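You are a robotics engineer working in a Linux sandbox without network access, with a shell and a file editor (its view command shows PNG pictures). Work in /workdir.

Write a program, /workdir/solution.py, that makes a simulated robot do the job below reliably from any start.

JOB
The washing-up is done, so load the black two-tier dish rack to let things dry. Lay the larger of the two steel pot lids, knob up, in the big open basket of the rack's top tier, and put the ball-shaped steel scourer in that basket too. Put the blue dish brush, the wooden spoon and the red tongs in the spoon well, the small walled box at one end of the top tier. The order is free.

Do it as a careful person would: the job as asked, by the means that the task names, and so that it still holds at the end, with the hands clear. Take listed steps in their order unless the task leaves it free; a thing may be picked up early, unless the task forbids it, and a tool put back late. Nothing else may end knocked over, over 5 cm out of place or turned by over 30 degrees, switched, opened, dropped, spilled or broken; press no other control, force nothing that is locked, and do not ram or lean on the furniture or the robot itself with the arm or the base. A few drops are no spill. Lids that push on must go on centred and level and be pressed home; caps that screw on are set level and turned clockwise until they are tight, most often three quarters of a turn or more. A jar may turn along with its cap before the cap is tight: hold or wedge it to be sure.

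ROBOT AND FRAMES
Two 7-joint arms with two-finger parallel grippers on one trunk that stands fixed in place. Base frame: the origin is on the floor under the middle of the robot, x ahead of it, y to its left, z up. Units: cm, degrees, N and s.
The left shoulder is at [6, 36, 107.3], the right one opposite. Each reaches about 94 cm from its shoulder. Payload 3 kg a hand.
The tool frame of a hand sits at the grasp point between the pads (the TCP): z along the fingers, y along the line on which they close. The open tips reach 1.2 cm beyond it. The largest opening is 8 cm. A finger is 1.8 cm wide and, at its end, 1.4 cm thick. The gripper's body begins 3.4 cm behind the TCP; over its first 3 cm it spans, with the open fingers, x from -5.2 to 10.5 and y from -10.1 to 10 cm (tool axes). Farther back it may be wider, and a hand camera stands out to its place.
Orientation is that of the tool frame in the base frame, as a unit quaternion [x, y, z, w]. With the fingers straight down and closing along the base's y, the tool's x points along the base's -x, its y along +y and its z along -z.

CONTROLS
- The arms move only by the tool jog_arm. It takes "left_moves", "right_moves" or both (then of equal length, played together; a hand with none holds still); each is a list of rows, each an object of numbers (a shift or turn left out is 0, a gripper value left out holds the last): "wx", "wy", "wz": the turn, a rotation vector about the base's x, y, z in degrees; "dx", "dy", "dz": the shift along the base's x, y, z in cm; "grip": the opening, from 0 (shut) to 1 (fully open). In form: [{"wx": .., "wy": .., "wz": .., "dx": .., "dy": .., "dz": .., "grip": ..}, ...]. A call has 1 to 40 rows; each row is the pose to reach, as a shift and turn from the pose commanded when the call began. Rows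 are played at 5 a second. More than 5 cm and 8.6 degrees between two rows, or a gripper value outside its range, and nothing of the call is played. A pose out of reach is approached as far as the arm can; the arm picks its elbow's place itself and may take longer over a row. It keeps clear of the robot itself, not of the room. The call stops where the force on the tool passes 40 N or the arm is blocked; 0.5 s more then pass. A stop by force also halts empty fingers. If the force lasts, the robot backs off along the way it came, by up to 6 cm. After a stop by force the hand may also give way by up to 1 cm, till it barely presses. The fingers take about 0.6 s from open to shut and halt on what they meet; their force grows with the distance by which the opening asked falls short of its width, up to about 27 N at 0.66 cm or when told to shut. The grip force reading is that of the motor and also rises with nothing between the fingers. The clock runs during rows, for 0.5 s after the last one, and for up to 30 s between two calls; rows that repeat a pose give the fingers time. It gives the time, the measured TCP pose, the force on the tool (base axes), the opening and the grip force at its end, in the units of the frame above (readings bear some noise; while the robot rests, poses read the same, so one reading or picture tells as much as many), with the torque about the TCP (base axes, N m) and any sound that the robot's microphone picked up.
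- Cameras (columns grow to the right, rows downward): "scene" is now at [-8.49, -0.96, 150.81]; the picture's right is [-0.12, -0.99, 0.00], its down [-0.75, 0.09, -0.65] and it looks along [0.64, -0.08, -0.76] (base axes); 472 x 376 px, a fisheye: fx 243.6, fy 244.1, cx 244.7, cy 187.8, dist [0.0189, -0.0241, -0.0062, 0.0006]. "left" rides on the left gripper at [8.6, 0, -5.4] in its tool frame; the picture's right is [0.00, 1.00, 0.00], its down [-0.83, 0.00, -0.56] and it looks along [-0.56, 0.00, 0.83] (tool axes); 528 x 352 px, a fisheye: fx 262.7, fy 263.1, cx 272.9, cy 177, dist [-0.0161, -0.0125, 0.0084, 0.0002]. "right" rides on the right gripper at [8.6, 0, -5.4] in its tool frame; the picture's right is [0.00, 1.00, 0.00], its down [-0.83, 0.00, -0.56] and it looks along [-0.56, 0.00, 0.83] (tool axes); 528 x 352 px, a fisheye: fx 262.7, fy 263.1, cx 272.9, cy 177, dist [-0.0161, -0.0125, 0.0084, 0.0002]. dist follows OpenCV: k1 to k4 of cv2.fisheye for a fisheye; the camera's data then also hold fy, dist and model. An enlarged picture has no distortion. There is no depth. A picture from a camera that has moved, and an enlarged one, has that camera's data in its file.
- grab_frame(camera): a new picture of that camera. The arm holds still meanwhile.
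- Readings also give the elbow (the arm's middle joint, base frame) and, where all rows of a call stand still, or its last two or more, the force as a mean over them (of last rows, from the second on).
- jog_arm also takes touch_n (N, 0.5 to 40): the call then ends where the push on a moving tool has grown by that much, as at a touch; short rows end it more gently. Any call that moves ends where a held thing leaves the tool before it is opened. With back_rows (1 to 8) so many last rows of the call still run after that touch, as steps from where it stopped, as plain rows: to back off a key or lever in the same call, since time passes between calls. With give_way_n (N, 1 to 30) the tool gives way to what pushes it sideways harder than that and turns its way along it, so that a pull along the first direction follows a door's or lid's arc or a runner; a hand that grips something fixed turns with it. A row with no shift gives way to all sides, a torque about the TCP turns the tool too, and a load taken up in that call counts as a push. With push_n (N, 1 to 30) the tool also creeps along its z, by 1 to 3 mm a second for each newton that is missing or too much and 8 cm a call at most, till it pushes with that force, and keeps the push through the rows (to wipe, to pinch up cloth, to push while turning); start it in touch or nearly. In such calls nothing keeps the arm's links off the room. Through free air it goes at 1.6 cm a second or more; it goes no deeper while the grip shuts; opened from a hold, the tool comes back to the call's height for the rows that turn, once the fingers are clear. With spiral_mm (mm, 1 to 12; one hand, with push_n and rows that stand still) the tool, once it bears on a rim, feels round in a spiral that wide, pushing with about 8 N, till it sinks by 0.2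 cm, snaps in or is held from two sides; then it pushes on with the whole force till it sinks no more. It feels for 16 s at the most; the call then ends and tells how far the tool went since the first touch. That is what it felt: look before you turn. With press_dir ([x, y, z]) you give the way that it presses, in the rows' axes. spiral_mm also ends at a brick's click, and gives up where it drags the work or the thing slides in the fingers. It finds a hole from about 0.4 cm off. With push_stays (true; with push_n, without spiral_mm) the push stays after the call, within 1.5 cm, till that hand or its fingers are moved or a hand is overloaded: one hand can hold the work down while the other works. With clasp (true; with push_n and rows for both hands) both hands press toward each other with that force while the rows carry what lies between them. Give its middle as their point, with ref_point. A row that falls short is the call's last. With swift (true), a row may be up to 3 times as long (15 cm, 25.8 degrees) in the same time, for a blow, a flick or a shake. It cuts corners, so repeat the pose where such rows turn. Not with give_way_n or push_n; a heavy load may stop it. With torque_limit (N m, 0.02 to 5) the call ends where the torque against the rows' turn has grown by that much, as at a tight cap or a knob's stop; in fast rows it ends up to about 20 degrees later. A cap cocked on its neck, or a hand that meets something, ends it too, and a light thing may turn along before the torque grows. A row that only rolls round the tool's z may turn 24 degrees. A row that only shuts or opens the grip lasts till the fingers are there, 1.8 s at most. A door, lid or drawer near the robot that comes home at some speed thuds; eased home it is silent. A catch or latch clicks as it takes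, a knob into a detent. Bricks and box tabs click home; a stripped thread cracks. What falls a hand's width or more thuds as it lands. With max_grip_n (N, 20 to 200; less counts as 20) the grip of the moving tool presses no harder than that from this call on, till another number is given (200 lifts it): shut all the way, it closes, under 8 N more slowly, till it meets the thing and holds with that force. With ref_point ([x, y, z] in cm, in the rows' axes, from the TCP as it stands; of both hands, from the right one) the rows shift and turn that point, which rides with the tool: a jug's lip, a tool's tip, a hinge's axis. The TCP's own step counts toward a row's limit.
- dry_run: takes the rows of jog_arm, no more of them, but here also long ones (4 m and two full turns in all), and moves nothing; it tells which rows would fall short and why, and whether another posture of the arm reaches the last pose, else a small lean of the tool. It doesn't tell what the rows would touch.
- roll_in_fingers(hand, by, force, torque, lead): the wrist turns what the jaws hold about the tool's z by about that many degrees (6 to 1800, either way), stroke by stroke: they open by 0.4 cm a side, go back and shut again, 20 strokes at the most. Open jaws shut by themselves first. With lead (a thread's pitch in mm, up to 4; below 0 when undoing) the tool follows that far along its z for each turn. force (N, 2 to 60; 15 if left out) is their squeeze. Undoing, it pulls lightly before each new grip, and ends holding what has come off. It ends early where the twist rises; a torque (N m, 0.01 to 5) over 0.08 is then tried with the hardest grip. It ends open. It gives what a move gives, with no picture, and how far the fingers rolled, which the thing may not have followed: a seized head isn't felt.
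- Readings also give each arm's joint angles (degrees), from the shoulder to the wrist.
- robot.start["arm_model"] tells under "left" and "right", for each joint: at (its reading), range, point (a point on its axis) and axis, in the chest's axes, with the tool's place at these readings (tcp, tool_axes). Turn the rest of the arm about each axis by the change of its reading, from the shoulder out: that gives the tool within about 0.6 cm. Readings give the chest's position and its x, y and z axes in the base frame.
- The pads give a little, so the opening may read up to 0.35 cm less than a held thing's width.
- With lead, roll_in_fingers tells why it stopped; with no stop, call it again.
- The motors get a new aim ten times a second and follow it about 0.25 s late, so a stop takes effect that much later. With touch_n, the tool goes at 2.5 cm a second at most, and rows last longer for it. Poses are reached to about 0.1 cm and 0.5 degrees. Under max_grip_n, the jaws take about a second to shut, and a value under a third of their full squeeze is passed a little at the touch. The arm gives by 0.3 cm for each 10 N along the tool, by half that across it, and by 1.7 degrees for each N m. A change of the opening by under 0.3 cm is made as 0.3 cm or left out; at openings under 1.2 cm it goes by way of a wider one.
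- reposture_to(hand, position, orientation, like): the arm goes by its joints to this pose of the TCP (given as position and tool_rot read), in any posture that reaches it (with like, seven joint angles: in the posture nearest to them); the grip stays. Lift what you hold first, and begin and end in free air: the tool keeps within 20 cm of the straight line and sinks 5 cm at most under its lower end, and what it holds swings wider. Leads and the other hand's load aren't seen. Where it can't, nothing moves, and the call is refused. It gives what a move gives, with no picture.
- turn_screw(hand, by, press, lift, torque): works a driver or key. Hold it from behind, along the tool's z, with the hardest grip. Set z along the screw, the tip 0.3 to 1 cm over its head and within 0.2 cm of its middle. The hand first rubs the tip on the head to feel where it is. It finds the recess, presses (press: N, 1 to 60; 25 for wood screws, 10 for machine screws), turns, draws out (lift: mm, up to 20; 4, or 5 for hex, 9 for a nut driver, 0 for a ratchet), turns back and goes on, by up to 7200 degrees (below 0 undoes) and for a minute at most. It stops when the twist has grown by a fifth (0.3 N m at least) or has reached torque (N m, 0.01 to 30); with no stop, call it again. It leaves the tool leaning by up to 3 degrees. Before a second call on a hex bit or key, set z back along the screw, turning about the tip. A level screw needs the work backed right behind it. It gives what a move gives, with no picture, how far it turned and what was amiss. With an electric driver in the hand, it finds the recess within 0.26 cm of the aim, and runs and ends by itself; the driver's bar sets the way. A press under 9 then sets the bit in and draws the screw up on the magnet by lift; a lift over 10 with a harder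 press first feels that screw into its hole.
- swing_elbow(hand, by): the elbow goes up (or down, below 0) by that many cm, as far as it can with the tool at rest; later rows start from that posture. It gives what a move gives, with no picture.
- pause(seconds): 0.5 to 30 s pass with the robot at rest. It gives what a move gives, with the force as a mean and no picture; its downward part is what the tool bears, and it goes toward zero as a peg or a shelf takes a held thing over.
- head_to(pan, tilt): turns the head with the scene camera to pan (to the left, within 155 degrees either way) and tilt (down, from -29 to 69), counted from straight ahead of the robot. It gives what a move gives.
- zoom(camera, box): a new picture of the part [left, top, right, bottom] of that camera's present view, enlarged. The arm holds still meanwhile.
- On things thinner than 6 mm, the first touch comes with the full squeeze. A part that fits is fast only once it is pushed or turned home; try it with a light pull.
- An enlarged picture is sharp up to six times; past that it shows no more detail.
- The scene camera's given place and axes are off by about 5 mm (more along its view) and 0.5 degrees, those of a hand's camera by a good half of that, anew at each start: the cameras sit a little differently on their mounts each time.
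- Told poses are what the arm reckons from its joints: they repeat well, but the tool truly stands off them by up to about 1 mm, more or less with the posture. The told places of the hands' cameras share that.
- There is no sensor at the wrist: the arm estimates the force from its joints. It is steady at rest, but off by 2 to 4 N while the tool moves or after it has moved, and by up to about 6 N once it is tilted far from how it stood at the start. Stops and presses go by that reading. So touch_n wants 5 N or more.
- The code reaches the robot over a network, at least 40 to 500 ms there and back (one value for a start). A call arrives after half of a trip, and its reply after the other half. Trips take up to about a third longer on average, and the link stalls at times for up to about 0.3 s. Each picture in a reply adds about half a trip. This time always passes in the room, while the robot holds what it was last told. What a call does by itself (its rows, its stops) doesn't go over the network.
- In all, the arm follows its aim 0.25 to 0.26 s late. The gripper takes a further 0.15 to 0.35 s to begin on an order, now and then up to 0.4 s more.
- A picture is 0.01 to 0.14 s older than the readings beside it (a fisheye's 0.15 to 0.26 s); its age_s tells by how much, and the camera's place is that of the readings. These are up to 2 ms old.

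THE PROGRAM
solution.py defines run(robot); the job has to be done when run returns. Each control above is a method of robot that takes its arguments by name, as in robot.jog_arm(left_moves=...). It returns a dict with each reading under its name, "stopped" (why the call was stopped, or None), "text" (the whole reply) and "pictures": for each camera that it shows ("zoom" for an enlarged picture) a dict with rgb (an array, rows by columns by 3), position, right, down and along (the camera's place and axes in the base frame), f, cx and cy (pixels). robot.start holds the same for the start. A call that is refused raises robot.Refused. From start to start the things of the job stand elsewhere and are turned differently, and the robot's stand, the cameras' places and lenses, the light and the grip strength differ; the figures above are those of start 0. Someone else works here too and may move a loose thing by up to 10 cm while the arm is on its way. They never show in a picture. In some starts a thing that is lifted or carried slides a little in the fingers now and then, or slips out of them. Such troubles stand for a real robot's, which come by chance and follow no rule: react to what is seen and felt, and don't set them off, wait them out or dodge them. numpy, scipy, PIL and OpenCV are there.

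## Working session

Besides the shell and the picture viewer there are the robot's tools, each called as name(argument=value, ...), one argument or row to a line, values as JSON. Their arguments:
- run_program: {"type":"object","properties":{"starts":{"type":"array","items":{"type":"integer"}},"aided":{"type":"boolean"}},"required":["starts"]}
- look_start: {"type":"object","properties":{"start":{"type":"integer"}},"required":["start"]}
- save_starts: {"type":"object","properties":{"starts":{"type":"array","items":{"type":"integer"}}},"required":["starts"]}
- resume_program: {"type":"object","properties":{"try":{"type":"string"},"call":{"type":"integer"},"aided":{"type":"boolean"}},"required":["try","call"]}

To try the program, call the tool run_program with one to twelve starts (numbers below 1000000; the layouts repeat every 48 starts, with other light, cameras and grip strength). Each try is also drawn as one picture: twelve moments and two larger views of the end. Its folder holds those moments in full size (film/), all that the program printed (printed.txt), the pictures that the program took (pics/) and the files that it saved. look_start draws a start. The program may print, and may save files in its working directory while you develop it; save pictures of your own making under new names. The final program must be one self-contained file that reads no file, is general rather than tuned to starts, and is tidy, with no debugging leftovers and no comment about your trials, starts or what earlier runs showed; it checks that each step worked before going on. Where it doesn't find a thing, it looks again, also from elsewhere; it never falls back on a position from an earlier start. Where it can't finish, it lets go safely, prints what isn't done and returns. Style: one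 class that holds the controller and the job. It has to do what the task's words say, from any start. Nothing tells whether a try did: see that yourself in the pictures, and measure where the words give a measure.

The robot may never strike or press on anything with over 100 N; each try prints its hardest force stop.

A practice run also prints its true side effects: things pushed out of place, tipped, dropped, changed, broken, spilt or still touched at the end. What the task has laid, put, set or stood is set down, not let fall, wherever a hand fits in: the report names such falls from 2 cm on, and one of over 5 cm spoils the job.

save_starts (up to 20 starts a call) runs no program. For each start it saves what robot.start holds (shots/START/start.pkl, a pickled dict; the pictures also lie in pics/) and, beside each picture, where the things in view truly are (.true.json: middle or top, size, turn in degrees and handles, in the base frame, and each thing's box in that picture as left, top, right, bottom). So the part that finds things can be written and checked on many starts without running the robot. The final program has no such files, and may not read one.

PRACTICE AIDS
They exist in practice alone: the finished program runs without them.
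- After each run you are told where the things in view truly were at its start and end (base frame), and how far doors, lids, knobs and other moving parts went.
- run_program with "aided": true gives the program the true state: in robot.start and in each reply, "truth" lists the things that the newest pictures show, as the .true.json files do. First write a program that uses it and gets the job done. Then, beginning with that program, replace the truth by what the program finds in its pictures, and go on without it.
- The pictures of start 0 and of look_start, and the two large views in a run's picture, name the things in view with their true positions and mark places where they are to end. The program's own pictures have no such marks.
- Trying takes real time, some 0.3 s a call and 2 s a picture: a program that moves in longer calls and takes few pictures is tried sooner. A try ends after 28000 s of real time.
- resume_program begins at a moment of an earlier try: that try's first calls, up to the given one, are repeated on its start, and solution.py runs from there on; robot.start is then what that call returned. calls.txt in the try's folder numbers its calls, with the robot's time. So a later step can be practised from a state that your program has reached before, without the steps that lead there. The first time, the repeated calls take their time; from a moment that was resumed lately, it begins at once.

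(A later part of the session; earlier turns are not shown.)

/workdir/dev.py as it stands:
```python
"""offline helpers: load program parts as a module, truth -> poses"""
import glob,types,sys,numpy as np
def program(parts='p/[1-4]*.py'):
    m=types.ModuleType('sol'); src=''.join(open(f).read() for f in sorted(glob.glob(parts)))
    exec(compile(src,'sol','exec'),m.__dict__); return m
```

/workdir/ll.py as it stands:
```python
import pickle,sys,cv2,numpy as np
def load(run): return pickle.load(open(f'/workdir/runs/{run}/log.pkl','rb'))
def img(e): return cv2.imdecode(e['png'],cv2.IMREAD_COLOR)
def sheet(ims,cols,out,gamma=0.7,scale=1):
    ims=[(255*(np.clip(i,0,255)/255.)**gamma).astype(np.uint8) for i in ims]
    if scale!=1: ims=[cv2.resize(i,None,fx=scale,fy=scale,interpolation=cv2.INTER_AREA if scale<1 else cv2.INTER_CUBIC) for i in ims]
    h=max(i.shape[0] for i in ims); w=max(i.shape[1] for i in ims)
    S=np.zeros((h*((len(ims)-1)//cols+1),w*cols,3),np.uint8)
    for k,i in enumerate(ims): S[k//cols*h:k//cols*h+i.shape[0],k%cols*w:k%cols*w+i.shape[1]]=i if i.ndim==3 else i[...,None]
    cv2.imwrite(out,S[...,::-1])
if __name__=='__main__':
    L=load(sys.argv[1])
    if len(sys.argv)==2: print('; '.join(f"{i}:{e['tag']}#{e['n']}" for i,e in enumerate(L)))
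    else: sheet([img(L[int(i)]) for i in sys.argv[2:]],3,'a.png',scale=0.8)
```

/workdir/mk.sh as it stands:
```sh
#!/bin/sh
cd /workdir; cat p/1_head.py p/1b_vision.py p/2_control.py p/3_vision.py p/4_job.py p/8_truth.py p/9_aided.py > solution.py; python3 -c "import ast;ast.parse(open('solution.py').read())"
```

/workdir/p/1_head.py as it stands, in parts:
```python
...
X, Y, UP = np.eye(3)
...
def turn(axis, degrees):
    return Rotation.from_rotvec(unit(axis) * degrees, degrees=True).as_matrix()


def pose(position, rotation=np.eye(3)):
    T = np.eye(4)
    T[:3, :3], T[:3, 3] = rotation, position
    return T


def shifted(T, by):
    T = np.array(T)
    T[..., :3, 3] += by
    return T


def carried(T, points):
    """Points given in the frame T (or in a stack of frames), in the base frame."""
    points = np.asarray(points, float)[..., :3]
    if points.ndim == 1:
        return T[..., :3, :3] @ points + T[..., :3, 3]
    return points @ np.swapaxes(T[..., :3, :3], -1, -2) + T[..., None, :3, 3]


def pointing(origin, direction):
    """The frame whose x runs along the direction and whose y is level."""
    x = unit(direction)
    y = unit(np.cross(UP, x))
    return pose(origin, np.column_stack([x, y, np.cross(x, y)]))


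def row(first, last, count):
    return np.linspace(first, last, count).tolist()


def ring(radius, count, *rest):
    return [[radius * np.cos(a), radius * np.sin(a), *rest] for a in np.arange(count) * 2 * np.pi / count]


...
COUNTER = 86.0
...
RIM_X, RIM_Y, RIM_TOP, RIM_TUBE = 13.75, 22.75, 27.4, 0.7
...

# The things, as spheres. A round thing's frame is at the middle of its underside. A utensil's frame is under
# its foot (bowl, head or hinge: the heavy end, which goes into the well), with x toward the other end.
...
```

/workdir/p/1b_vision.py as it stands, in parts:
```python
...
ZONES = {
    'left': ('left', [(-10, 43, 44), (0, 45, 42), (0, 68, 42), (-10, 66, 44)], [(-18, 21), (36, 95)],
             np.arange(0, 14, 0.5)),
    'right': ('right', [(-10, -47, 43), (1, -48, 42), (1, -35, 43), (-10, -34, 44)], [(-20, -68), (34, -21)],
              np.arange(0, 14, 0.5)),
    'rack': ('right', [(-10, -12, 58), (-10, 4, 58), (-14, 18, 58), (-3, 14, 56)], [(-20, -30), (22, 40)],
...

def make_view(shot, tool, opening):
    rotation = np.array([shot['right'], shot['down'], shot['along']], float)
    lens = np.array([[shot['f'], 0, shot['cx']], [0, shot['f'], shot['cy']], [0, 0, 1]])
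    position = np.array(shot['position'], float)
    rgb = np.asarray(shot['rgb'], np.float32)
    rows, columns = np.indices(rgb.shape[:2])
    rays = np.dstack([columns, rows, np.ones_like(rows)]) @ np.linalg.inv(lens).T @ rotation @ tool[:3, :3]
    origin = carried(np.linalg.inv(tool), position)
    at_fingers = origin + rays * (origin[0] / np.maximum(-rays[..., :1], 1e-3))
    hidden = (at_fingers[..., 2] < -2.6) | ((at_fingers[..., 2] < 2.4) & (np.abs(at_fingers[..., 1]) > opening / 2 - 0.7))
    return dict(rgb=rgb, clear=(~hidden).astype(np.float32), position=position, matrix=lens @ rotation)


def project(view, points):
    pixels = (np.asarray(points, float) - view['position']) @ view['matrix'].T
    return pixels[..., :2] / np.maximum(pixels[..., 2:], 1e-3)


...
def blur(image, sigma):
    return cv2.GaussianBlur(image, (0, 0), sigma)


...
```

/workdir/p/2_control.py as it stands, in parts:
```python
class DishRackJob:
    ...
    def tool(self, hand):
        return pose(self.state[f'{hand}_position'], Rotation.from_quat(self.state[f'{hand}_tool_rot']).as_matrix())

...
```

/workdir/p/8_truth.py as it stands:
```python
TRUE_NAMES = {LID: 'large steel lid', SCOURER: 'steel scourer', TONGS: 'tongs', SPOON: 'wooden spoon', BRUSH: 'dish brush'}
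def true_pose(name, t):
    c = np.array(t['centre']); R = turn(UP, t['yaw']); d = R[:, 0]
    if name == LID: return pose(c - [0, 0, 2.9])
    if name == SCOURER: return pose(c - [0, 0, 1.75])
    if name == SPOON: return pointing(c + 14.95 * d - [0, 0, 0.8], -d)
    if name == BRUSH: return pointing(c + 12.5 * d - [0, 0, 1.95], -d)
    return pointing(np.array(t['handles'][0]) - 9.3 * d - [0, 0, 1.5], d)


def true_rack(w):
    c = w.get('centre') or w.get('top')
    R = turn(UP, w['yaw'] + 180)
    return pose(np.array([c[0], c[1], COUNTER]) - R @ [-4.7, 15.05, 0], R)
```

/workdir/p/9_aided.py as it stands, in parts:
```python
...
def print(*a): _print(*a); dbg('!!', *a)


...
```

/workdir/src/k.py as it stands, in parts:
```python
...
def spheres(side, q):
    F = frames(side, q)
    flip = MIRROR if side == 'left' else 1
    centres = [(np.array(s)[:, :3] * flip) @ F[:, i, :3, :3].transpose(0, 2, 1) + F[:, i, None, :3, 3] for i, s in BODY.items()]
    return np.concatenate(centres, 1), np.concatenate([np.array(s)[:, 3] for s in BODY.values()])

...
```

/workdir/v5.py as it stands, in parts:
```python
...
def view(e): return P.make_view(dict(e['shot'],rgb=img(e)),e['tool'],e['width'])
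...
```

View /workdir/a.png

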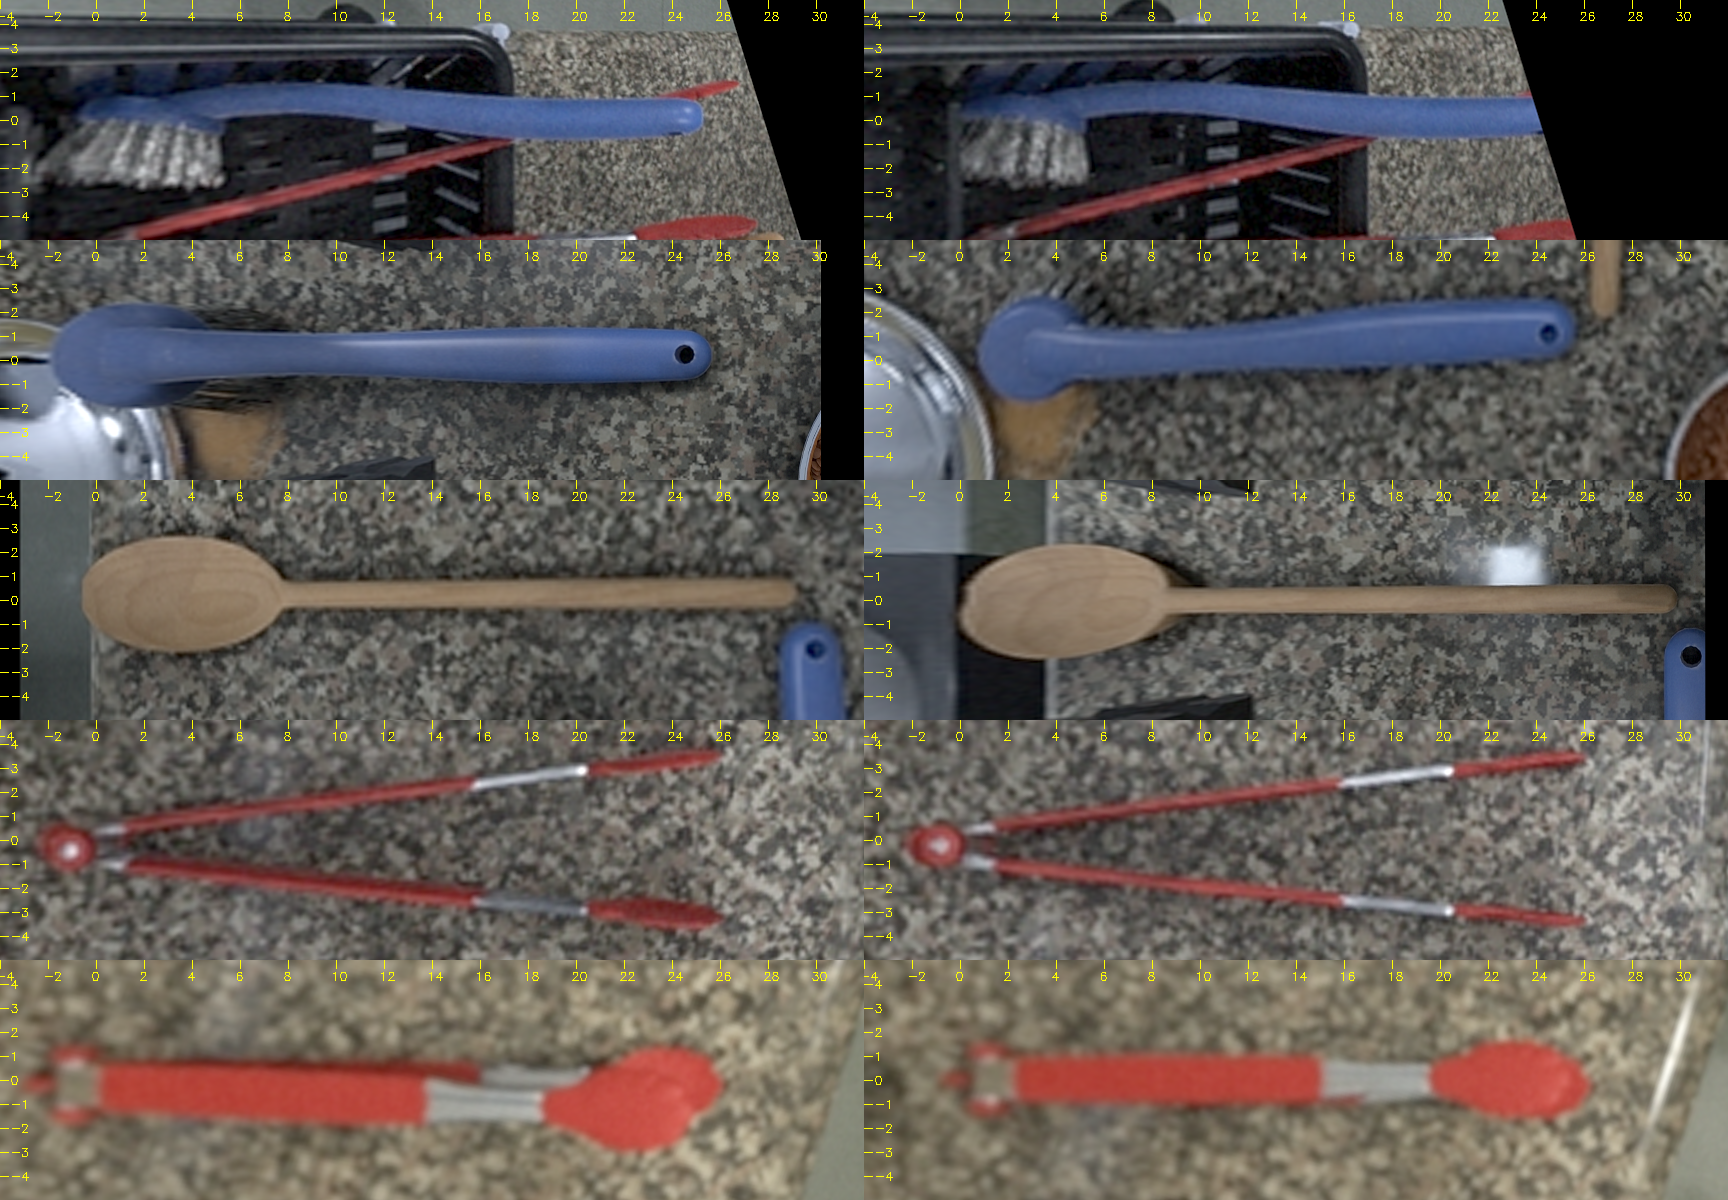

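```bash
cd /workdir; mkdir -p old; cp -r p old/p_v1; python3 - <<'E'
s=open('p/1_head.py').read()
i=s.index("# The things, as spheres.")
s=s[:i]+'''# The things. A round thing's frame is at the middle of its underside. A utensil's frame is at its foot (bowl,
# head or hinge: the heavy end, which goes into the well), with x along it.

LID, SCOURER, TONGS, BRUSH, SPOON = THINGS = 'large lid', 'scourer', 'tongs', 'dish brush', 'wooden spoon'
RACK = 'dish rack'
ROUND = (LID, SCOURER)
LID_RADIUS, LEG_ANGLE = 10.7, 6.7
LENGTH = {TONGS: 28.0, BRUSH: 25.3, SPOON: 29.8}
BRUSH_SPINE = [[x, 0, np.interp(x, [4, 8, 11, 18], [0.3, 0.8, 0.7, 0])] for x in np.linspace(5, 24, 14)]


def leg_frame(side):
    return pose([0, 0.25 * side, 0], turn(UP, side * LEG_ANGLE))


def on_legs(points):
    """Points given along one leg of the tongs, with y outward, on both legs."""
    return [point for side in (-1, 1) for point in carried(leg_frame(side), np.multiply(points, [1, side, 1])).tolist()]


def mirrored(points):
    return [[x, side * y, z] for x, y, z in points for side in (-1, 1)]


def balls(centres, radius):
    return [[*centre, radius] for centre in centres]


def rim_outline(outward):
    corner = np.array([RIM_X, RIM_Y]) + outward
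    sides = row([-corner[0], -20], [-corner[0], 20], 20) + row([-11, -corner[1]], [11, -corner[1]], 16)
    return [[side * x, side * y, RIM_TOP - RIM_TUBE] for x, y in sides for side in (-1, 1)]


# Spheres (x, y, z, radius) that fill each thing.
SHAPES = {name: np.array(spheres) for name, spheres in {
    LID: ring(LID_RADIUS - 0.8, 28, 0.8, 0.8) + ring(6, 14, 1.5, 1.5) + [[0, 0, 3.6, 2.2]],
    SCOURER: ring(1.4, 8, 1.75, 1.75),
    TONGS: balls(on_legs(row([3, 0, 0], [27, 0, 0], 14)), 0.8) + [[1.2, 0, z, 1.1] for z in (-0.4, 0.4)],
    BRUSH: balls(ring(1.1, 6, -1.1) + np.array([2.6, 0, 0]), 1.7) + balls(BRUSH_SPINE, 0.8),
    SPOON: balls(mirrored([[3, 1.5, 0.2], [5.5, 1.5, 0.2], [0.9, 0.4, 0.2]]), 0.8)
    + balls(row([8, 0, 0], [29.2, 0, 0], 14), 0.55),
}.items()}

# What each thing looks like: points that show its colour, and points beside them that do not.
OUTLINES = {
    RACK: (rim_outline(-0.6), rim_outline(0.6)),
    LID: (ring(10.2, 36, 0.8) + ring(3.6, 8, 3.5), ring(11.2, 36, 0.8) + ring(1.5, 16, 5.6)),
    SCOURER: (ring(2.2, 12, 2.4) + ring(1, 4, 3.2), ring(4.2, 16, 1.8)),
    TONGS: (on_legs(row([4, 0, 0], [17.3, 0, 0], 12) + row([23.2, 0, 0], [27.5, 0, 0], 5)
                    + [[25.5, 0, -1], [25.5, 0, 1]]) + [[1, 0, 1.4], [1, 0, -1.4]],
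            on_legs(row([18.6, 0, 0], [21.8, 0, 0], 3) + [[29, 0, 0], [30, 0, 0]] + row([4, 1.6, 0], [26, 1.6, 0], 4))),
    BRUSH: (BRUSH_SPINE + mirrored(row([12, 0.6, 0.6], [23.5, 0.7, 0], 5)) + list(ring(1.5, 8, 0.2) + 2.7 * X),
            mirrored(row([8, 1.9, 0.7], [24, 2, 0], 5) + [[26, 0.3, 0], [27, 0.3, 0], [-0.4, 0.3, 0.2], [2.7, 3, 0.2]])),
    SPOON: (row([1, 0, 0.2], [29.2, 0, 0], 20) + mirrored([[2, 1.3, 0.6], [4.2, 1.8, 0.6], [6.4, 1.3, 0.6]]),
            mirrored(row([10, 1.5, 0], [28, 1.5, 0], 6) + [[30.5, 0.2, 0], [31.5, 0.2, 0], [-0.7, 0.3, 0.6], [4.2, 3.2, 0.6]])),
}

HELD_WIDTH = {LID: (3.3, 4.6), SCOURER: (2.0, 7.0), TONGS: (0.15, 3.3), SPOON: (0.6, 1.6), BRUSH: (0.7, 3.2)}
'''
open('p/1_head.py','w').write(s)
s=open('p/1b_vision.py').read()
i=s.index("def make_view"); j=s.index("def project")
s=s[:i]+'''def make_view(shot, granite=None):
    rotation = np.array([shot['right'], shot['down'], shot['along']], float)
    lens = np.array([[shot['f'], 0, shot['cx']], [0, shot['f'], shot['cy']], [0, 0, 1]])
    rgb = np.asarray(shot['rgb'], np.float32)
    return dict(rgb=rgb, tone=np.log(blur(rgb, 0.8) + 6), clear=np.ones(rgb.shape[:2], np.float32),
                position=np.array(shot['position'], float), matrix=lens @ rotation)


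def hide_fingers(view, tool, opening):
    """Marks the part of a hand camera's view that its own fingers may cover."""
    rows, columns = np.indices(view['clear'].shape)
    rays = np.dstack([columns, rows, np.ones_like(rows)]) @ np.linalg.inv(view['matrix']).T @ tool[:3, :3]
    origin = carried(np.linalg.inv(tool), view['position'])
    _, aside, ahead = np.moveaxis(origin + rays * (origin[0] / np.maximum(-rays[..., :1], 1e-3)), 2, 0)
    view['clear'][(ahead < -2.6) | ((ahead < 2.4) & (np.abs(aside) > opening / 2 - 0.7))] = 0


'''+s[j:]
s+='''

def sample(view, image, points):
    """The image's values at these points in space; zero outside of it."""
    pixels = project(view, points).astype(np.float32)
    return cv2.remap(image, pixels.reshape(-1, *pixels.shape[-2:]), None, cv2.INTER_LINEAR)


def ramp(values, none, full):
    return np.clip((values - none) / (full - none), 0, 1)


def likeness(view, name):
    """How much each pixel has the thing's colour, judged against the counter's, and whether it can be seen."""
    red, green, blue = np.moveaxis(view['tone'], 2, 0)
    light = view['tone'].mean(2)
    if name == RACK:
        like = ramp(light, -0.1, -0.7)
    elif name == TONGS:
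        like = ramp(red - green, 0.15, 0.55) * ramp(green - blue, 0.3, 0.1)
    elif name == BRUSH:
        like = ramp(blue - red, 0.35, 0.6)
    elif name == SPOON:
        like = ramp(red - green, 0.08, 0.2) * ramp(red - green, 0.6, 0.45) * ramp(green - blue, 0.05, 0.18)
    else:
        like = ramp(blue - red, -0.02, 0.2) * ramp(blue - red, 0.6, 0.45)
        like *= ramp(light, -0.3, 0.1) if name == LID else ramp(cv2.erode(light, np.ones((5, 5))), -1.2, -0.8)
    like = 0.7 * blur(like, 1.2) + 0.3 * blur(like, 4)
    return np.dstack([like * view['clear'], view['clear']])


class Evidence:
    pass


def support(views, maps, points):
    """The mean likeness of each point over the views that see it, and how many do."""
    total = sum(sample(view, like, points) for view, like in zip(views, maps))
    return total[..., 0] / np.maximum(total[..., 1], min(len(views), 2)), total[..., 1]


def outline(name):
    """The points of a thing's outline, with a weight that is negative for those beside it."""
    on, beside = OUTLINES[name]
    return np.array(balls(on, 1 / len(on)) + balls(beside, -1 / len(beside)))


def nudged(T, steps, pivot):
    """The pose after each small step: a shift and a turn about the pivot, in its own frame."""
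    moves = np.tile(np.eye(4), (len(steps), 1, 1))
    moves[:, :3, :3] = Rotation.from_rotvec(steps[:, 3:], degrees=True).as_matrix()
    moves[:, :3, 3] = steps[:, :3] + pivot - moves[:, :3, :3] @ pivot
    return T @ moves


def refine(rate, T, spread, pivot=np.zeros(3)):
    """Climbs to the best-rated pose near this one, by random steps that begin with the given spread."""
    chance = np.random.default_rng(0)
    for size in 0.8 ** np.arange(14):
        steps = chance.normal(size=(160, 6)) * spread * size
        best = steps[np.argsort(-rate(nudged(T, steps, pivot)))[:10]]
        T = nudged(T, best.mean(0, keepdims=True), pivot)[0]
    return T


def guesses(name, spots, support_there):
    """Poses worth trying: a round thing at any spot; a utensil along the line through two spots of its colour."""
    if name in ROUND:
        return shifted(np.tile(np.eye(4), (len(spots), 1, 1)), spots)
    chance = np.random.default_rng(0)
    seeds = spots[support_there > 0.55 * support_there.max()]
    first, second = seeds[chance.integers(len(seeds), size=(2, 40000))]
    apart = np.flatnonzero(np.abs(np.linalg.norm(second - first, axis=1) - 16) < 10)[:12000]
    lines = pointing(first[apart], (second - first)[apart])
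    steps = np.zeros((len(lines), 6))
    steps[:, 0] = chance.uniform(-0.7 * LENGTH[name], 0, len(lines))
    steps[:, 3] = 45 * chance.integers(8, size=len(lines))
    return nudged(lines, steps, np.zeros(3)) @ np.linalg.inv(leg_frame(name == TONGS))


def locate(name, views, spots):
    """The pose of the thing that fits the views best, and its rating, from 0 to 1."""
    maps = [likeness(view, name) for view in views]
    model = outline(name)

    def rate(poses):
        return support(views, maps, carried(poses, model))[0] @ model[:, 3]

    poses = guesses(name, spots.reshape(-1, 3), support(views, maps, spots)[0].ravel())
    if not len(poses):
        return None, 0
    ratings = np.concatenate([rate(part) for part in np.array_split(poses, len(poses) // 4000 + 1)])
    spread = {LID: [1, 1, 1, 4, 4, 0], SCOURER: [1, 1, 1, 0, 0, 0]}.get(name, [1.5, 0.6, 0.6, 25, 4, 4])
    middle = LENGTH.get(name, 0) / 2 * X
    fits = np.array([refine(rate, T, spread, middle) for T in poses[np.argsort(-ratings)[:8]]])
    return fits[rate(fits).argmax()], rate(fits).max()
'''
s=s.replace('class Evidence:\n    pass\n\n\n','').replace("def make_view(shot, granite=None)","def make_view(shot)")
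open('p/1b_vision.py','w').write(s)
s=open('p/1_head.py').read()
s=s.replace('''    T = np.eye(4)
    T[:3, :3], T[:3, 3] = rotation, position
    return T''','''    T = np.tile(np.eye(4), (*np.shape(position)[:-1], 1, 1))
    T[..., :3, :3], T[..., :3, 3] = rotation, position
    return T''').replace("np.column_stack([x, y, np.cross(x, y)])","np.stack([x, y, np.cross(x, y)], -1)")
open('p/1_head.py','w').write(s)
s=open('p/1b_vision.py').read()
s=s.replace("return shifted(np.tile(np.eye(4), (len(spots), 1, 1)), spots)","return pose(spots)")
s=s.replace('''    moves = np.tile(np.eye(4), (len(steps), 1, 1))
    moves[:, :3, :3] = Rotation.from_rotvec(steps[:, 3:], degrees=True).as_matrix()
    moves[:, :3, 3] = steps[:, :3] + pivot - moves[:, :3, :3] @ pivot
    return T @ moves''','''    rotations = Rotation.from_rotvec(steps[:, 3:], degrees=True).as_matrix()
    return T @ pose(steps[:, :3] + pivot - rotations @ pivot, rotations)''')
open('p/1b_vision.py','w').write(s)
E
cat > vv.py <<'E'
from ll import *
import dev,time,itertools
P=dev.program('p/[18]*.py')
np.set_printoptions(precision=1,suppress=True,linewidth=200)
def raw(e):
    v=P.make_view(dict(e['shot'],rgb=img(e)))
    if e['hand']!='scene': P.hide_fingers(v,e['tool'],e['width'])
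    return v
STRIP=np.array([[x,s*y,0] for x in range(-10,12) for y in range(26,70) for s in (-1,1)],float)
def granite(v,rack):
    t=P.sample(v,np.dstack([v['tone'],v['clear']]),P.carried(rack,STRIP))[0]; t=t[t[:,3]>0.999,:3]
    return (np.median(t,0) if len(t) else np.zeros(3)),len(t)
def groups(L): return [(k,list(g)) for k,g in itertools.groupby(L,key=lambda e:e['tag'])]
def in_frame(T,t): 
    inv=np.linalg.inv(T); return P.carried(inv,t['centre']),(P.carried(inv,t['handles'][0]) if t.get('handles') else None)
E
cat > v6.py <<'E'
from vv import *
np.set_printoptions(precision=2)
for s in (1,4):
    L=load(f'012_start{s}'); rack=P.true_rack(L[1]['truth']['dish rack spoon well'])
    for e in L[:14]+L[-4:]:
        g,n=granite(raw(e),rack); print(s,e['hand'],e['tag'],n,np.array([g[0]-g[1],g[2]-g[0],g.mean()]))
E
python3 v6.py
```

```text
1 right rack wide 1876 [ 0.07 -0.28  4.25]
1 right rack near 1472 [-0.   -0.08  3.84]
1 left survey left 5 968 [ 0.07 -0.22  4.31]
1 left survey left 5 968 [ 0.07 -0.21  4.38]
1 left survey left 5 877 [ 0.05 -0.19  4.47]
1 left survey left 5 967 [ 0.07 -0.22  4.33]
1 right hover large lid 703 [ 0.   -0.13  4.33]
1 right carried large lid 654 [-0.02 -0.01  4.87]
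1 right left large lid 652 [-0.03 -0.02  2.62]
1 left survey left 34 968 [ 0.07 -0.22  4.24]
1 left survey left 34 968 [ 0.08 -0.23  4.16]
1 left survey left 34 876 [ 0.07 -0.23  4.25]
1 left survey left 34 967 [ 0.08 -0.23  4.3 ]
1 left hover scourer 434 [ 0.07 -0.23  4.12]
1 right survey rack 326 1446 [ 0.09 -0.32  4.29]
1 right survey rack 326 1482 [-0.01 -0.18  4.1 ]
1 right survey rack 326 1353 [ 0.02 -0.21  4.  ]
1 right survey rack 326 1367 [ 0.01 -0.2   4.07]
4 right rack wide 1936 [ 0.08 -0.24  4.03]
4 right rack near 1571 [ 0.08 -0.22  3.73]
4 left survey left 5 968 [ 0.03 -0.15  4.22]
4 left survey left 5 968 [ 0.03 -0.15  4.16]
4 left survey left 5 923 [ 0.02 -0.13  4.12]
4 left survey left 5 968 [ 0.01 -0.11  4.14]
4 right hover large lid 738 [ 0.07 -0.22  3.86]
4 right carried large lid 748 [-0.03  0.07  4.58]
4 right left large lid 725 [-0.01  0.05  2.29]
4 left survey left 32 968 [ 0.03 -0.14  4.06]
4 left survey left 32 968 [ 0.03 -0.16  4.  ]
4 left survey left 32 923 [ 0.04 -0.15  4.04]
4 left survey left 32 968 [ 0.03 -0.15  4.03]
4 left hover scourer 362 [ 0.02 -0.13  4.  ]
4 right survey rack 176 1503 [ 0.13 -0.3   3.95]
4 right survey rack 176 1584 [ 0.15 -0.28  3.85]
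4 right survey rack 176 1468 [ 0.1  -0.24  3.77]
4 right survey rack 176 1473 [ 0.14 -0.26  3.77]
```

```bash
cd /workdir; cat >> vv.py <<'E'
STRIP=np.array([[x,s*y,0] for x in range(-10,20) for y in range(36,60) for s in (-1,1)],float)
def prepared(run):
    L=load(run); rack=P.true_rack(L[1]['truth']['dish rack spoon well']); ref={}
    for e in L:
        if e['hand'] not in ref: ref[e['hand']]=granite(raw(e),rack)[0]
    def view(e):
        v=raw(e); v['tone']-=ref[e['hand']].astype(np.float32); return v
    return L,rack,view
def spots(rack,zone,name):
    _,_,(lo,hi),levels=P.ZONES[zone]
    hs=levels[1::2] if name not in P.ROUND else ([0,2] if zone!='rack' else [18,20,22,25])
    g=np.stack(np.meshgrid(hs,np.arange(lo[0],hi[0],0.8),np.arange(lo[1],hi[1],0.8),indexing='ij'),-1)[...,[1,2,0]]
    return P.carried(rack,g.reshape(-1,g.shape[2],3))
HANDLE={P.SPOON:[20.85,0,0],P.BRUSH:[19,0,0],P.TONGS:[11.4,0,0],P.LID:[0,0,5],P.SCOURER:[0,0,1.75]}
def err(name,T,t):
    p=(t.get('handles') or [t['centre']])[0]
    e=P.carried(T,HANDLE[name])-p
    if name in P.ROUND: return e,np.degrees(np.arccos(min(1,T[2,2])))
    d=T[:3,0]*(1 if name==P.TONGS else -1)
    return e,np.array([(np.degrees(np.arctan2(d[1],d[0]))-t['yaw']+180)%360-180,np.degrees(np.arcsin(T[2,0])),np.degrees(np.arctan2(T[2,1],T[2,2]))])
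def zone_of(rack,t):
    c=P.carried(np.linalg.inv(rack),t['centre'])
    return 'none' if c[2]<-5 else 'rack' if c[2]>12 else 'left' if c[1]>0 else 'right'
E
cat > v7.py <<'E'
from vv import *
run=sys.argv[1]; L,rack,view=prepared(run); names=[n for n in P.THINGS if len(sys.argv)<3 or any(a in n for a in sys.argv[2:])]
last={}
for tag,g in groups(L):
    if not tag.startswith('survey'): continue
    zone=tag.split()[1]; V=[view(e) for e in g]
    for name in names:
        t=g[-1]['truth'].get(P.TRUE_NAMES[name]); here=t and zone_of(rack,t)==zone
        key=(zone,name); sig=tuple(t['centre']) if here else None
        if key in last and last[key]==sig: continue
        last[key]=sig
        t0=time.time(); T,r=P.locate(name,V,spots(rack,zone,name))
        print(f'{tag:18s}{name:13s} {r:.2f}',*(err(name,T,t) if here and T is not None else ('ABSENT',None if T is None else P.carried(np.linalg.inv(rack),T[:3,3]))),'%.1fs'%(time.time()-t0))
E
python3 v7.py 012_start1
```

```text
survey left 5     large lid     0.77 [-0. -0. -0.] 0.9709082859789385 0.4s
survey left 5     scourer       0.71 [ 0.1 -0.1 -0.4] 0.0 0.2s
survey left 5     tongs         0.07 ABSENT [32.4 82.2 -6. ] 0.3s
survey left 5     dish brush    0.88 [-0.1  0.  -0.2] [ 0.4 -5.2 -5.8] 0.2s
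survey left 5     wooden spoon  0.91 [-0.1 -0.1  0. ] [-0.8  1.6 12.1] 0.2s
survey left 34    large lid     0.19 ABSENT [24.5 36.5 -2. ] 0.3s
survey left 59    scourer       0.69 [-0.  -0.1  0.1] 0.0 0.2s
survey left 87    scourer       0.50 ABSENT [17.5 38.4  4.1] 0.2s
survey left 112   wooden spoon  0.93 [-0.  -0.1  0.5] [-0.3 -0.1 -4.6] 0.2s
survey left 134   wooden spoon  0.92 [ 0.  -0.1  0.3] [ 0.3 -0.3 -5. ] 0.2s
survey left 156   wooden spoon  0.92 [-0.1  0.   0.4] [-0.4 -0.3 -5.4] 0.2s
survey right 183  large lid     0.14 ABSENT [ -7.6 -23.3  -2.1] 0.3s
survey right 183  scourer       0.63 ABSENT [ 18.8 -69.5   0.7] 0.1s
survey right 183  tongs         0.80 [-0.  -0.   0.2] [-0.3 -0.8 -3.9] 0.2s
survey right 183  dish brush    0.27 ABSENT [ 28.6 -42.7   8.8] 0.2s
survey right 183  wooden spoon  0.02 ABSENT [  8.2 -26.7  -7.9] 0.2s
survey right 201  tongs         0.64 [ 0.3  0.2 -1.1] [ -0.5   5.  110.5] 0.3s
survey right 221  tongs         0.69 [ 0.1  0.1 -0.4] [  0.1   5.3 -69.8] 0.3s
survey right 239  tongs         0.73 [-0.1  0.4 -0.6] [  0.3   6.4 108.7] 0.3s
survey right 256  tongs         0.66 [ 0.  -0.1  0.3] [  0.2   6.7 110.1] 0.3s
survey right 276  tongs         0.70 [-0.3  0.   0. ] [  1.5   9.  108.9] 0.2s
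survey left 296   wooden spoon  0.49 ABSENT [25.  44.8 -3.7] 0.2s
survey rack 326   large lid     0.82 [-0.   0.   0.1] 1.2136541414128552 0.6s
survey rack 326   scourer       0.74 [ 0.3 -0.4 -0.7] 0.0 0.2s
survey rack 326   tongs         0.11 ABSENT [-11.9 -19.4  28.1] 0.3s
survey rack 326   dish brush    0.94 [-0.2  0.2  1.5] [ -1.4  27.7 -10.1] 0.3s
survey rack 326   wooden spoon  0.79 [-0.3 -0.6  1.1] [  4.5  44.9 -23.9] 0.3s
```

```bash
cd /workdir; cat >> vv.py <<'E'
def overlay(v,name,T,size=200,like=False):
    im=(255*np.clip(v['rgb']/200,0,1)**0.7).astype(np.uint8) if not like else np.dstack([(P.likeness(v,name)[...,0]*255).astype(np.uint8)]*3)
    m=P.outline(name); uv=P.project(v,P.carried(T,m)); c=uv.mean(0); k=300/size
    A=np.array([[k,0,150-k*c[0]],[0,k,150-k*c[1]]]); im=cv2.warpAffine(im,A,(300,300),flags=cv2.INTER_CUBIC)
    for p,w in zip(uv@A[:,:2].T+A[:,2],m[:,3]): cv2.circle(im,(int(round(p[0])),int(round(p[1]))),1,(0,255,0) if w>0 else (255,255,0),-1)
    return im
E
cat > v8.py <<'E'
from vv import *
ims=[]
for a in sys.argv[1:]:
    run,tag,name,*sz=a.split(':'); name=[n for n in P.THINGS if name in n][0]
    L,rack,view=prepared(run); g=[e for e in L if e['tag']=='survey '+tag]; V=[view(e) for e in g]
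    T,r=P.locate(name,V,spots(rack,tag.split()[0],name)); sz=int(sz[0]) if sz else 200
    ims+=[overlay(v,name,T,sz) for v in V]+[overlay(V[1],name,T,sz,True)]
sheet(ims,5,'a.png',gamma=1)
E
python3 v8.py "012_start1:right 201:tongs" "012_start1:left 87:scourer:120" "012_start1:right 183:scourer:120" "012_start1:left 296:spoon"
```

```text
(no output)
```

View /workdir/a.png

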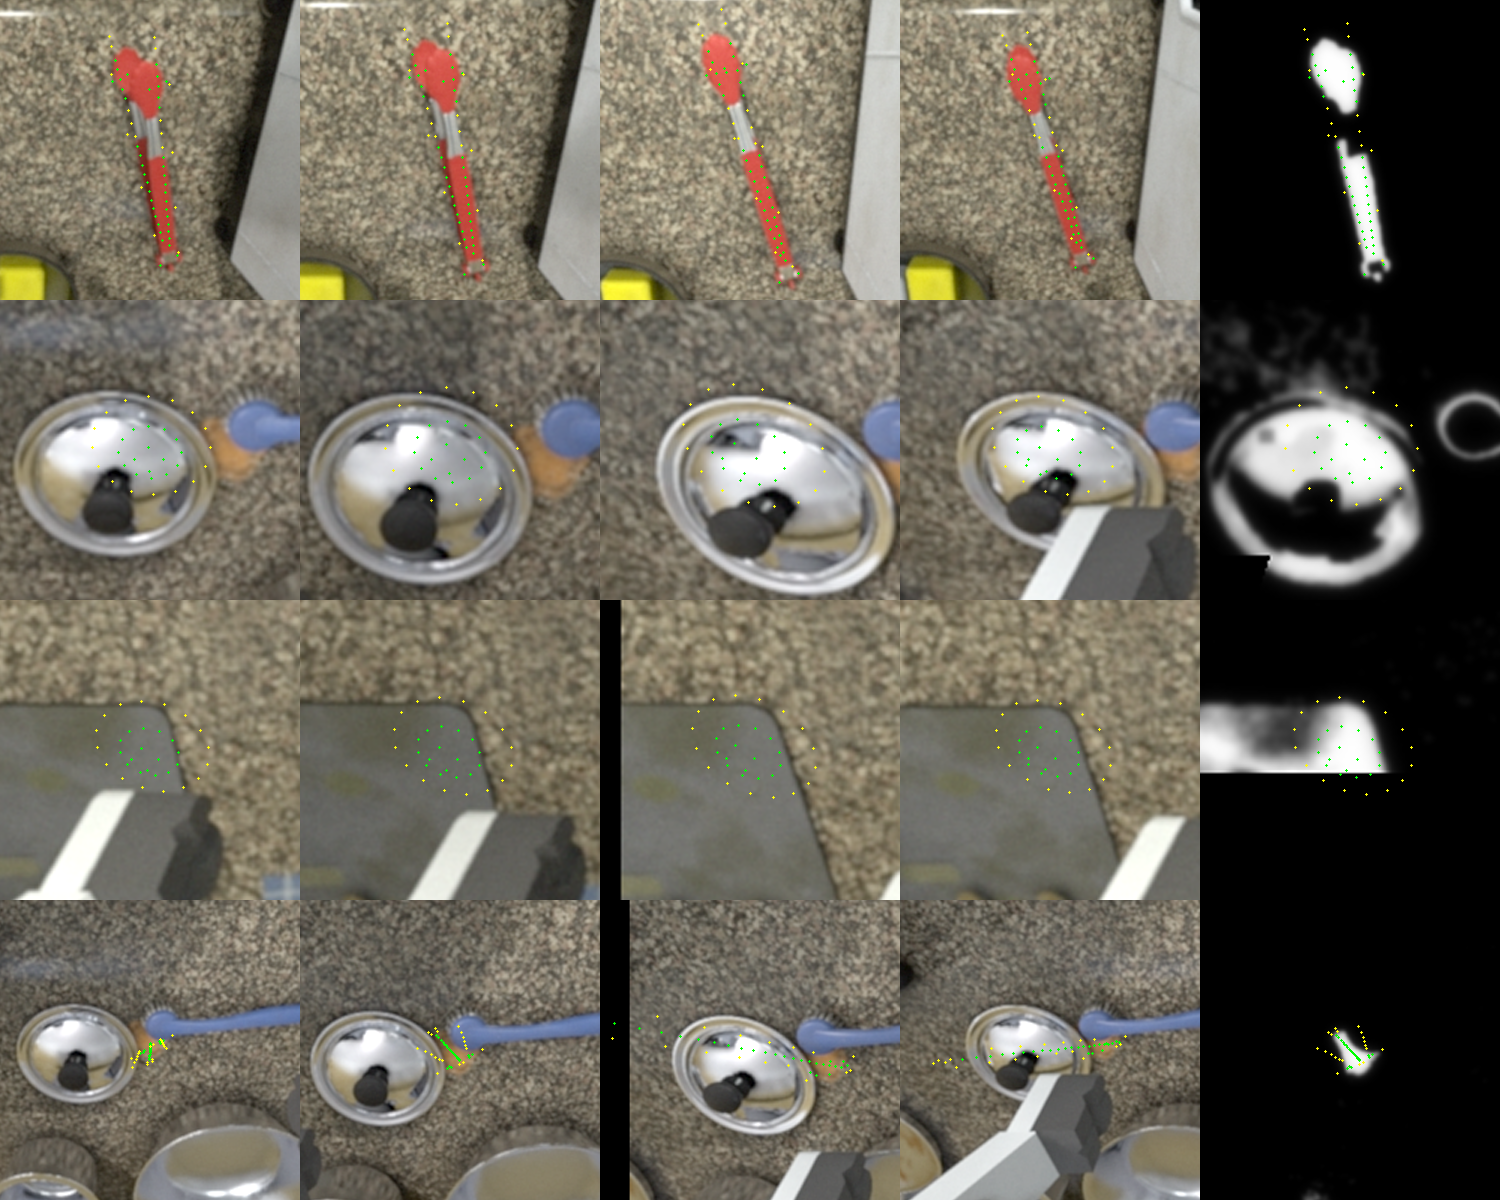

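```bash
cd /workdir; python3 - <<'E'
s=open('p/1_head.py').read()
i=s.index("    TONGS: (on_legs("); j=s.index("    BRUSH: (BRUSH_SPINE")
s=s[:i]+'''    TONGS: (on_legs(row([4, 0, -0.5], [17.3, 0, -0.5], 7) + row([4, 0, 0.5], [17.3, 0, 0.5], 7)
                    + row([23.2, 0, 0], [27.5, 0, 0], 4) + [[25.5, 0, -1], [25.5, 0, 1]]) + [[1, 0, 1.4], [1, 0, -1.4]],
            on_legs(row([18.8, 0, 0], [21.6, 0, 0], 3) + [[29, 0, 0], [30, 0, 0]])),
'''+s[j:]
s=s.replace("SCOURER: (ring(2.2, 12, 2.4) + ring(1, 4, 3.2), ring(4.2, 16, 1.8))","SCOURER: (ring(2, 12, 2.2) + ring(0.9, 4, 3), ring(4.4, 16, 1.6))")
open('p/1_head.py','w').write(s)
s=open('p/1b_vision.py').read()
s=s.replace('''        like *= ramp(light, -0.3, 0.1) if name == LID else ramp(cv2.erode(light, np.ones((5, 5))), -1.2, -0.8)
''','''        if name == LID:
            like *= ramp(light, -0.3, 0.1)
        else:
            grain = blur(np.abs(light - blur(light, 2)), 5)
            like *= ramp(blur(light, 3), -1, -0.7) * ramp(blur(light, 3), 0.5, 0.2) * ramp(grain, 0.02, 0.04)
''')
s=s.replace('''    return total[..., 0] / np.maximum(total[..., 1], min(len(views), 2)), total[..., 1]''','''    lacking = np.maximum(min(len(views), 2) - total[..., 1], 0)
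    return (total[..., 0] + 0.3 * lacking) / (total[..., 1] + lacking), total[..., 1]''')
s=s.replace('''        return support(views, maps, carried(poses, model))[0] @ model[:, 3]
''','''        sunk = COUNTER - (carried(poses, SHAPES[name])[..., 2] - SHAPES[name][:, 3]).min(1)
        fit = support(views, maps, carried(poses, model))[0] @ model[:, 3]
        return fit - 0.1 * np.maximum(sunk - 0.3, 0) - np.maximum(np.abs(poses[:, 2, 0]) - 0.8, 0)
''')
open('p/1b_vision.py','w').write(s)
E
for s in 1 2 3 4; do python3 v7.py 012_start$s | awk '!/ABSENT/ || $6>0.3 || $5>0.3 && $5<1' | grep -v "ABSENT.* 0.[012]. " | grep -vE " -?0.[012]. ABSENT" | cut -c1-120; done
```

```text
survey left 5     large lid     0.77 [-0.1 -0.  -0. ] 0.8823821592885023 0.5s
survey left 5     scourer       0.73 [ 0.2 -0.1 -0.2] 0.0 0.2s
survey left 5     dish brush    0.88 [-0.2  0.   0. ] [ 0.3 -5.4 -5.6] 0.3s
survey left 5     wooden spoon  0.91 [-0.  -0.1  0.1] [-0.3  0.5  9.3] 0.3s
survey left 59    scourer       0.72 [0.1 0.1 0.5] 0.0 0.2s
survey left 87    scourer       0.38 ABSENT [29.6 34.2 -0.3] 0.2s
survey left 112   wooden spoon  0.93 [-0.  -0.1  0.5] [-0.3  0.  -4.7] 0.3s
survey left 134   wooden spoon  0.92 [ 0.  -0.   0.3] [ 0.3 -0.3 -5.4] 0.3s
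survey left 156   wooden spoon  0.92 [-0.1  0.   0.4] [-0.5 -0.5 -5.5] 0.3s
survey right 183  scourer       0.41 ABSENT [ 16.9 -52.5  -0.3] 0.2s
survey right 183  tongs         0.79 [-0.  -0.   0.2] [-0.2 -0.4 -6. ] 0.3s
survey right 201  tongs         0.83 [-0.1 -0.1  0.3] [  0.5   6.3 -86.5] 0.3s
survey right 221  tongs         0.87 [-0.1  0.   0.1] [  0.6   6.8 -87.5] 0.3s
survey right 239  tongs         0.91 [-0.2  0.1  0.2] [  1.    7.5 -90.6] 0.3s
survey right 256  tongs         0.85 [-0.1 -0.1  0.2] [ 0.6  6.3 91.6] 0.3s
survey right 276  tongs         0.89 [-0.2 -0.   0.3] [  1.5   7.8 -88.2] 0.3s
survey rack 326   large lid     0.82 [-0.   0.   0.1] 1.2136541414128552 0.7s
survey rack 326   scourer       0.79 [ 0.1 14.   6.1] 0.0 0.3s
survey rack 326   dish brush    0.94 [-0.2  0.1  1.7] [-1.2 28.3 -9.5] 0.3s
survey rack 326   wooden spoon  0.78 [ 0.5  1.  -0.7] [-3.5 28.7 -4.3] 0.3s
survey left 5     large lid     0.69 [-0.4  0.2 -0.3] 0.010876942003796622 0.5s
survey left 5     scourer       0.75 [-0.4  0.2 -0.2] 0.0 0.2s
survey left 5     dish brush    0.88 [-0.8  0.3 -0.2] [  1.3  -3.7 133.3] 0.3s
survey left 5     wooden spoon  0.90 [-0.5  0.  -0.3] [ 0.3 -0.3  3.4] 0.3s
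survey left 58    scourer       0.82 [-0.3 -0.3 -0.2] 0.0 0.3s
survey left 75    scourer       0.88 [-0.2 -0.5 -0.2] 0.0 0.2s
survey left 103   scourer       0.35 ABSENT [12.3 22.3  1.8] 0.3s
survey right 132  scourer       0.46 ABSENT [ 16.8 -52.5  -0.3] 0.2s
survey right 132  tongs         0.74 [-0.1 -0.  -0. ] [  0.6  -0.3 177.1] 0.3s
survey rack 189   large lid     0.81 [-0.2 -0.1  0. ] 0.6910111773027333 0.6s
survey rack 189   scourer       0.80 [-0.9  0.1  0.9] 0.0 0.3s
survey rack 189   tongs         0.79 [ 0.   0.6 -1. ] [  1.1  39.8 168. ] 0.3s
survey rack 189   dish brush    0.85 [-0.5 -0.3  1. ] [-14.7  46.4 134.1] 0.3s
survey rack 189   wooden spoon  0.79 [-0.6 -0.9  0.9] [  0.1  38.3 138.8] 0.3s
survey left 5     large lid     0.79 [-0.1  0.1  0.3] 0.7517465702097281 0.5s
survey left 5     scourer       0.84 [-0.3 -0.1  1.1] 0.0 0.2s
survey left 5     dish brush    0.89 [-0.5  0.1  0.6] [-0.7 -6.8 -7.7] 0.3s
survey left 5     wooden spoon  0.90 [-0.2 -0.1  0.3] [-0.6  1.1  6.5] 0.3s
survey left 51    scourer       0.88 [-0.2 -0.1  1. ] 0.0 0.2s
survey left 77    scourer       0.89 [-0.1 -0.2  0.9] 0.0 0.2s
survey left 106   scourer       0.45 ABSENT [29.6 33.8 -0.3] 0.2s
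survey left 157   wooden spoon  0.33 ABSENT [22.9 42.6 -0.2] 0.2s
survey rack 167   large lid     0.80 [-0.2  0.1 -0.4] 0.9397615655834192 0.5s
survey rack 167   scourer       0.77 [-0.7  0.8  1.3] 0.0 0.2s
survey rack 167   dish brush    0.57 ABSENT [ 7.4 52.6 12.5] 0.3s
survey rack 167   wooden spoon  0.68 [-0.8 -1.5 -0.4] [  6.6  46.5 -31.2] 0.3s
survey right 176  scourer       0.43 ABSENT [ 16.5 -51.7   2.3] 0.2s
survey right 176  tongs         0.80 [ 0.1 -0.  -0.2] [ 0.5 -2.   3.8] 0.3s
survey rack 231   scourer       0.78 [-0.8  0.9  1.8] 0.0 0.2s
survey rack 231   tongs         0.89 [ 0.2  0.6 -1.2] [ -2.1  33.4 161.6] 0.3s
survey rack 231   wooden spoon  0.67 [ 0.9  1.7 -1.8] [-5.7 25.7  7.7] 0.3s
survey left 5     large lid     0.78 [ 0.   0.2 -0.1] 0.6313140684231773 0.5s
survey left 5     scourer       0.79 [0.1 0.1 0.4] 0.0 0.2s
survey left 5     dish brush    0.88 [-0.8  0.1  1.1] [ 2.4 -1.5 -5.2] 0.3s
survey left 5     wooden spoon  0.90 [-0.1  0.1  0.2] [-0.4  0.8  7.7] 0.3s
survey left 59    scourer       0.85 [-0.1  0.   0.8] 0.0 0.2s
survey left 87    scourer       0.44 ABSENT [29.7 34.1 -0.3] 0.2s
survey right 116  scourer       0.41 ABSENT [ 16.3 -52.1  -0.3] 0.2s
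survey right 116  tongs         0.77 [0.  0.  0.4] [ 0.6 -2.2  3.7] 0.3s
survey left 147   wooden spoon  0.90 [-0.1  0.1  0.2] [-0.5  1.   7.8] 0.3s
survey rack 176   large lid     0.81 [-0.1  0.2 -0.5] 0.5078298279006881 0.7s
survey rack 176   scourer       0.81 [-0.3  0.2  0.5] 0.0 0.3s
survey rack 176   tongs         0.88 [ 0.6  1.  -1.6] [ -1.   35.2 -14.4] 0.3s
survey rack 176   wooden spoon  0.37 ABSENT [-2.4 54.1 14.6] 0.3s
```

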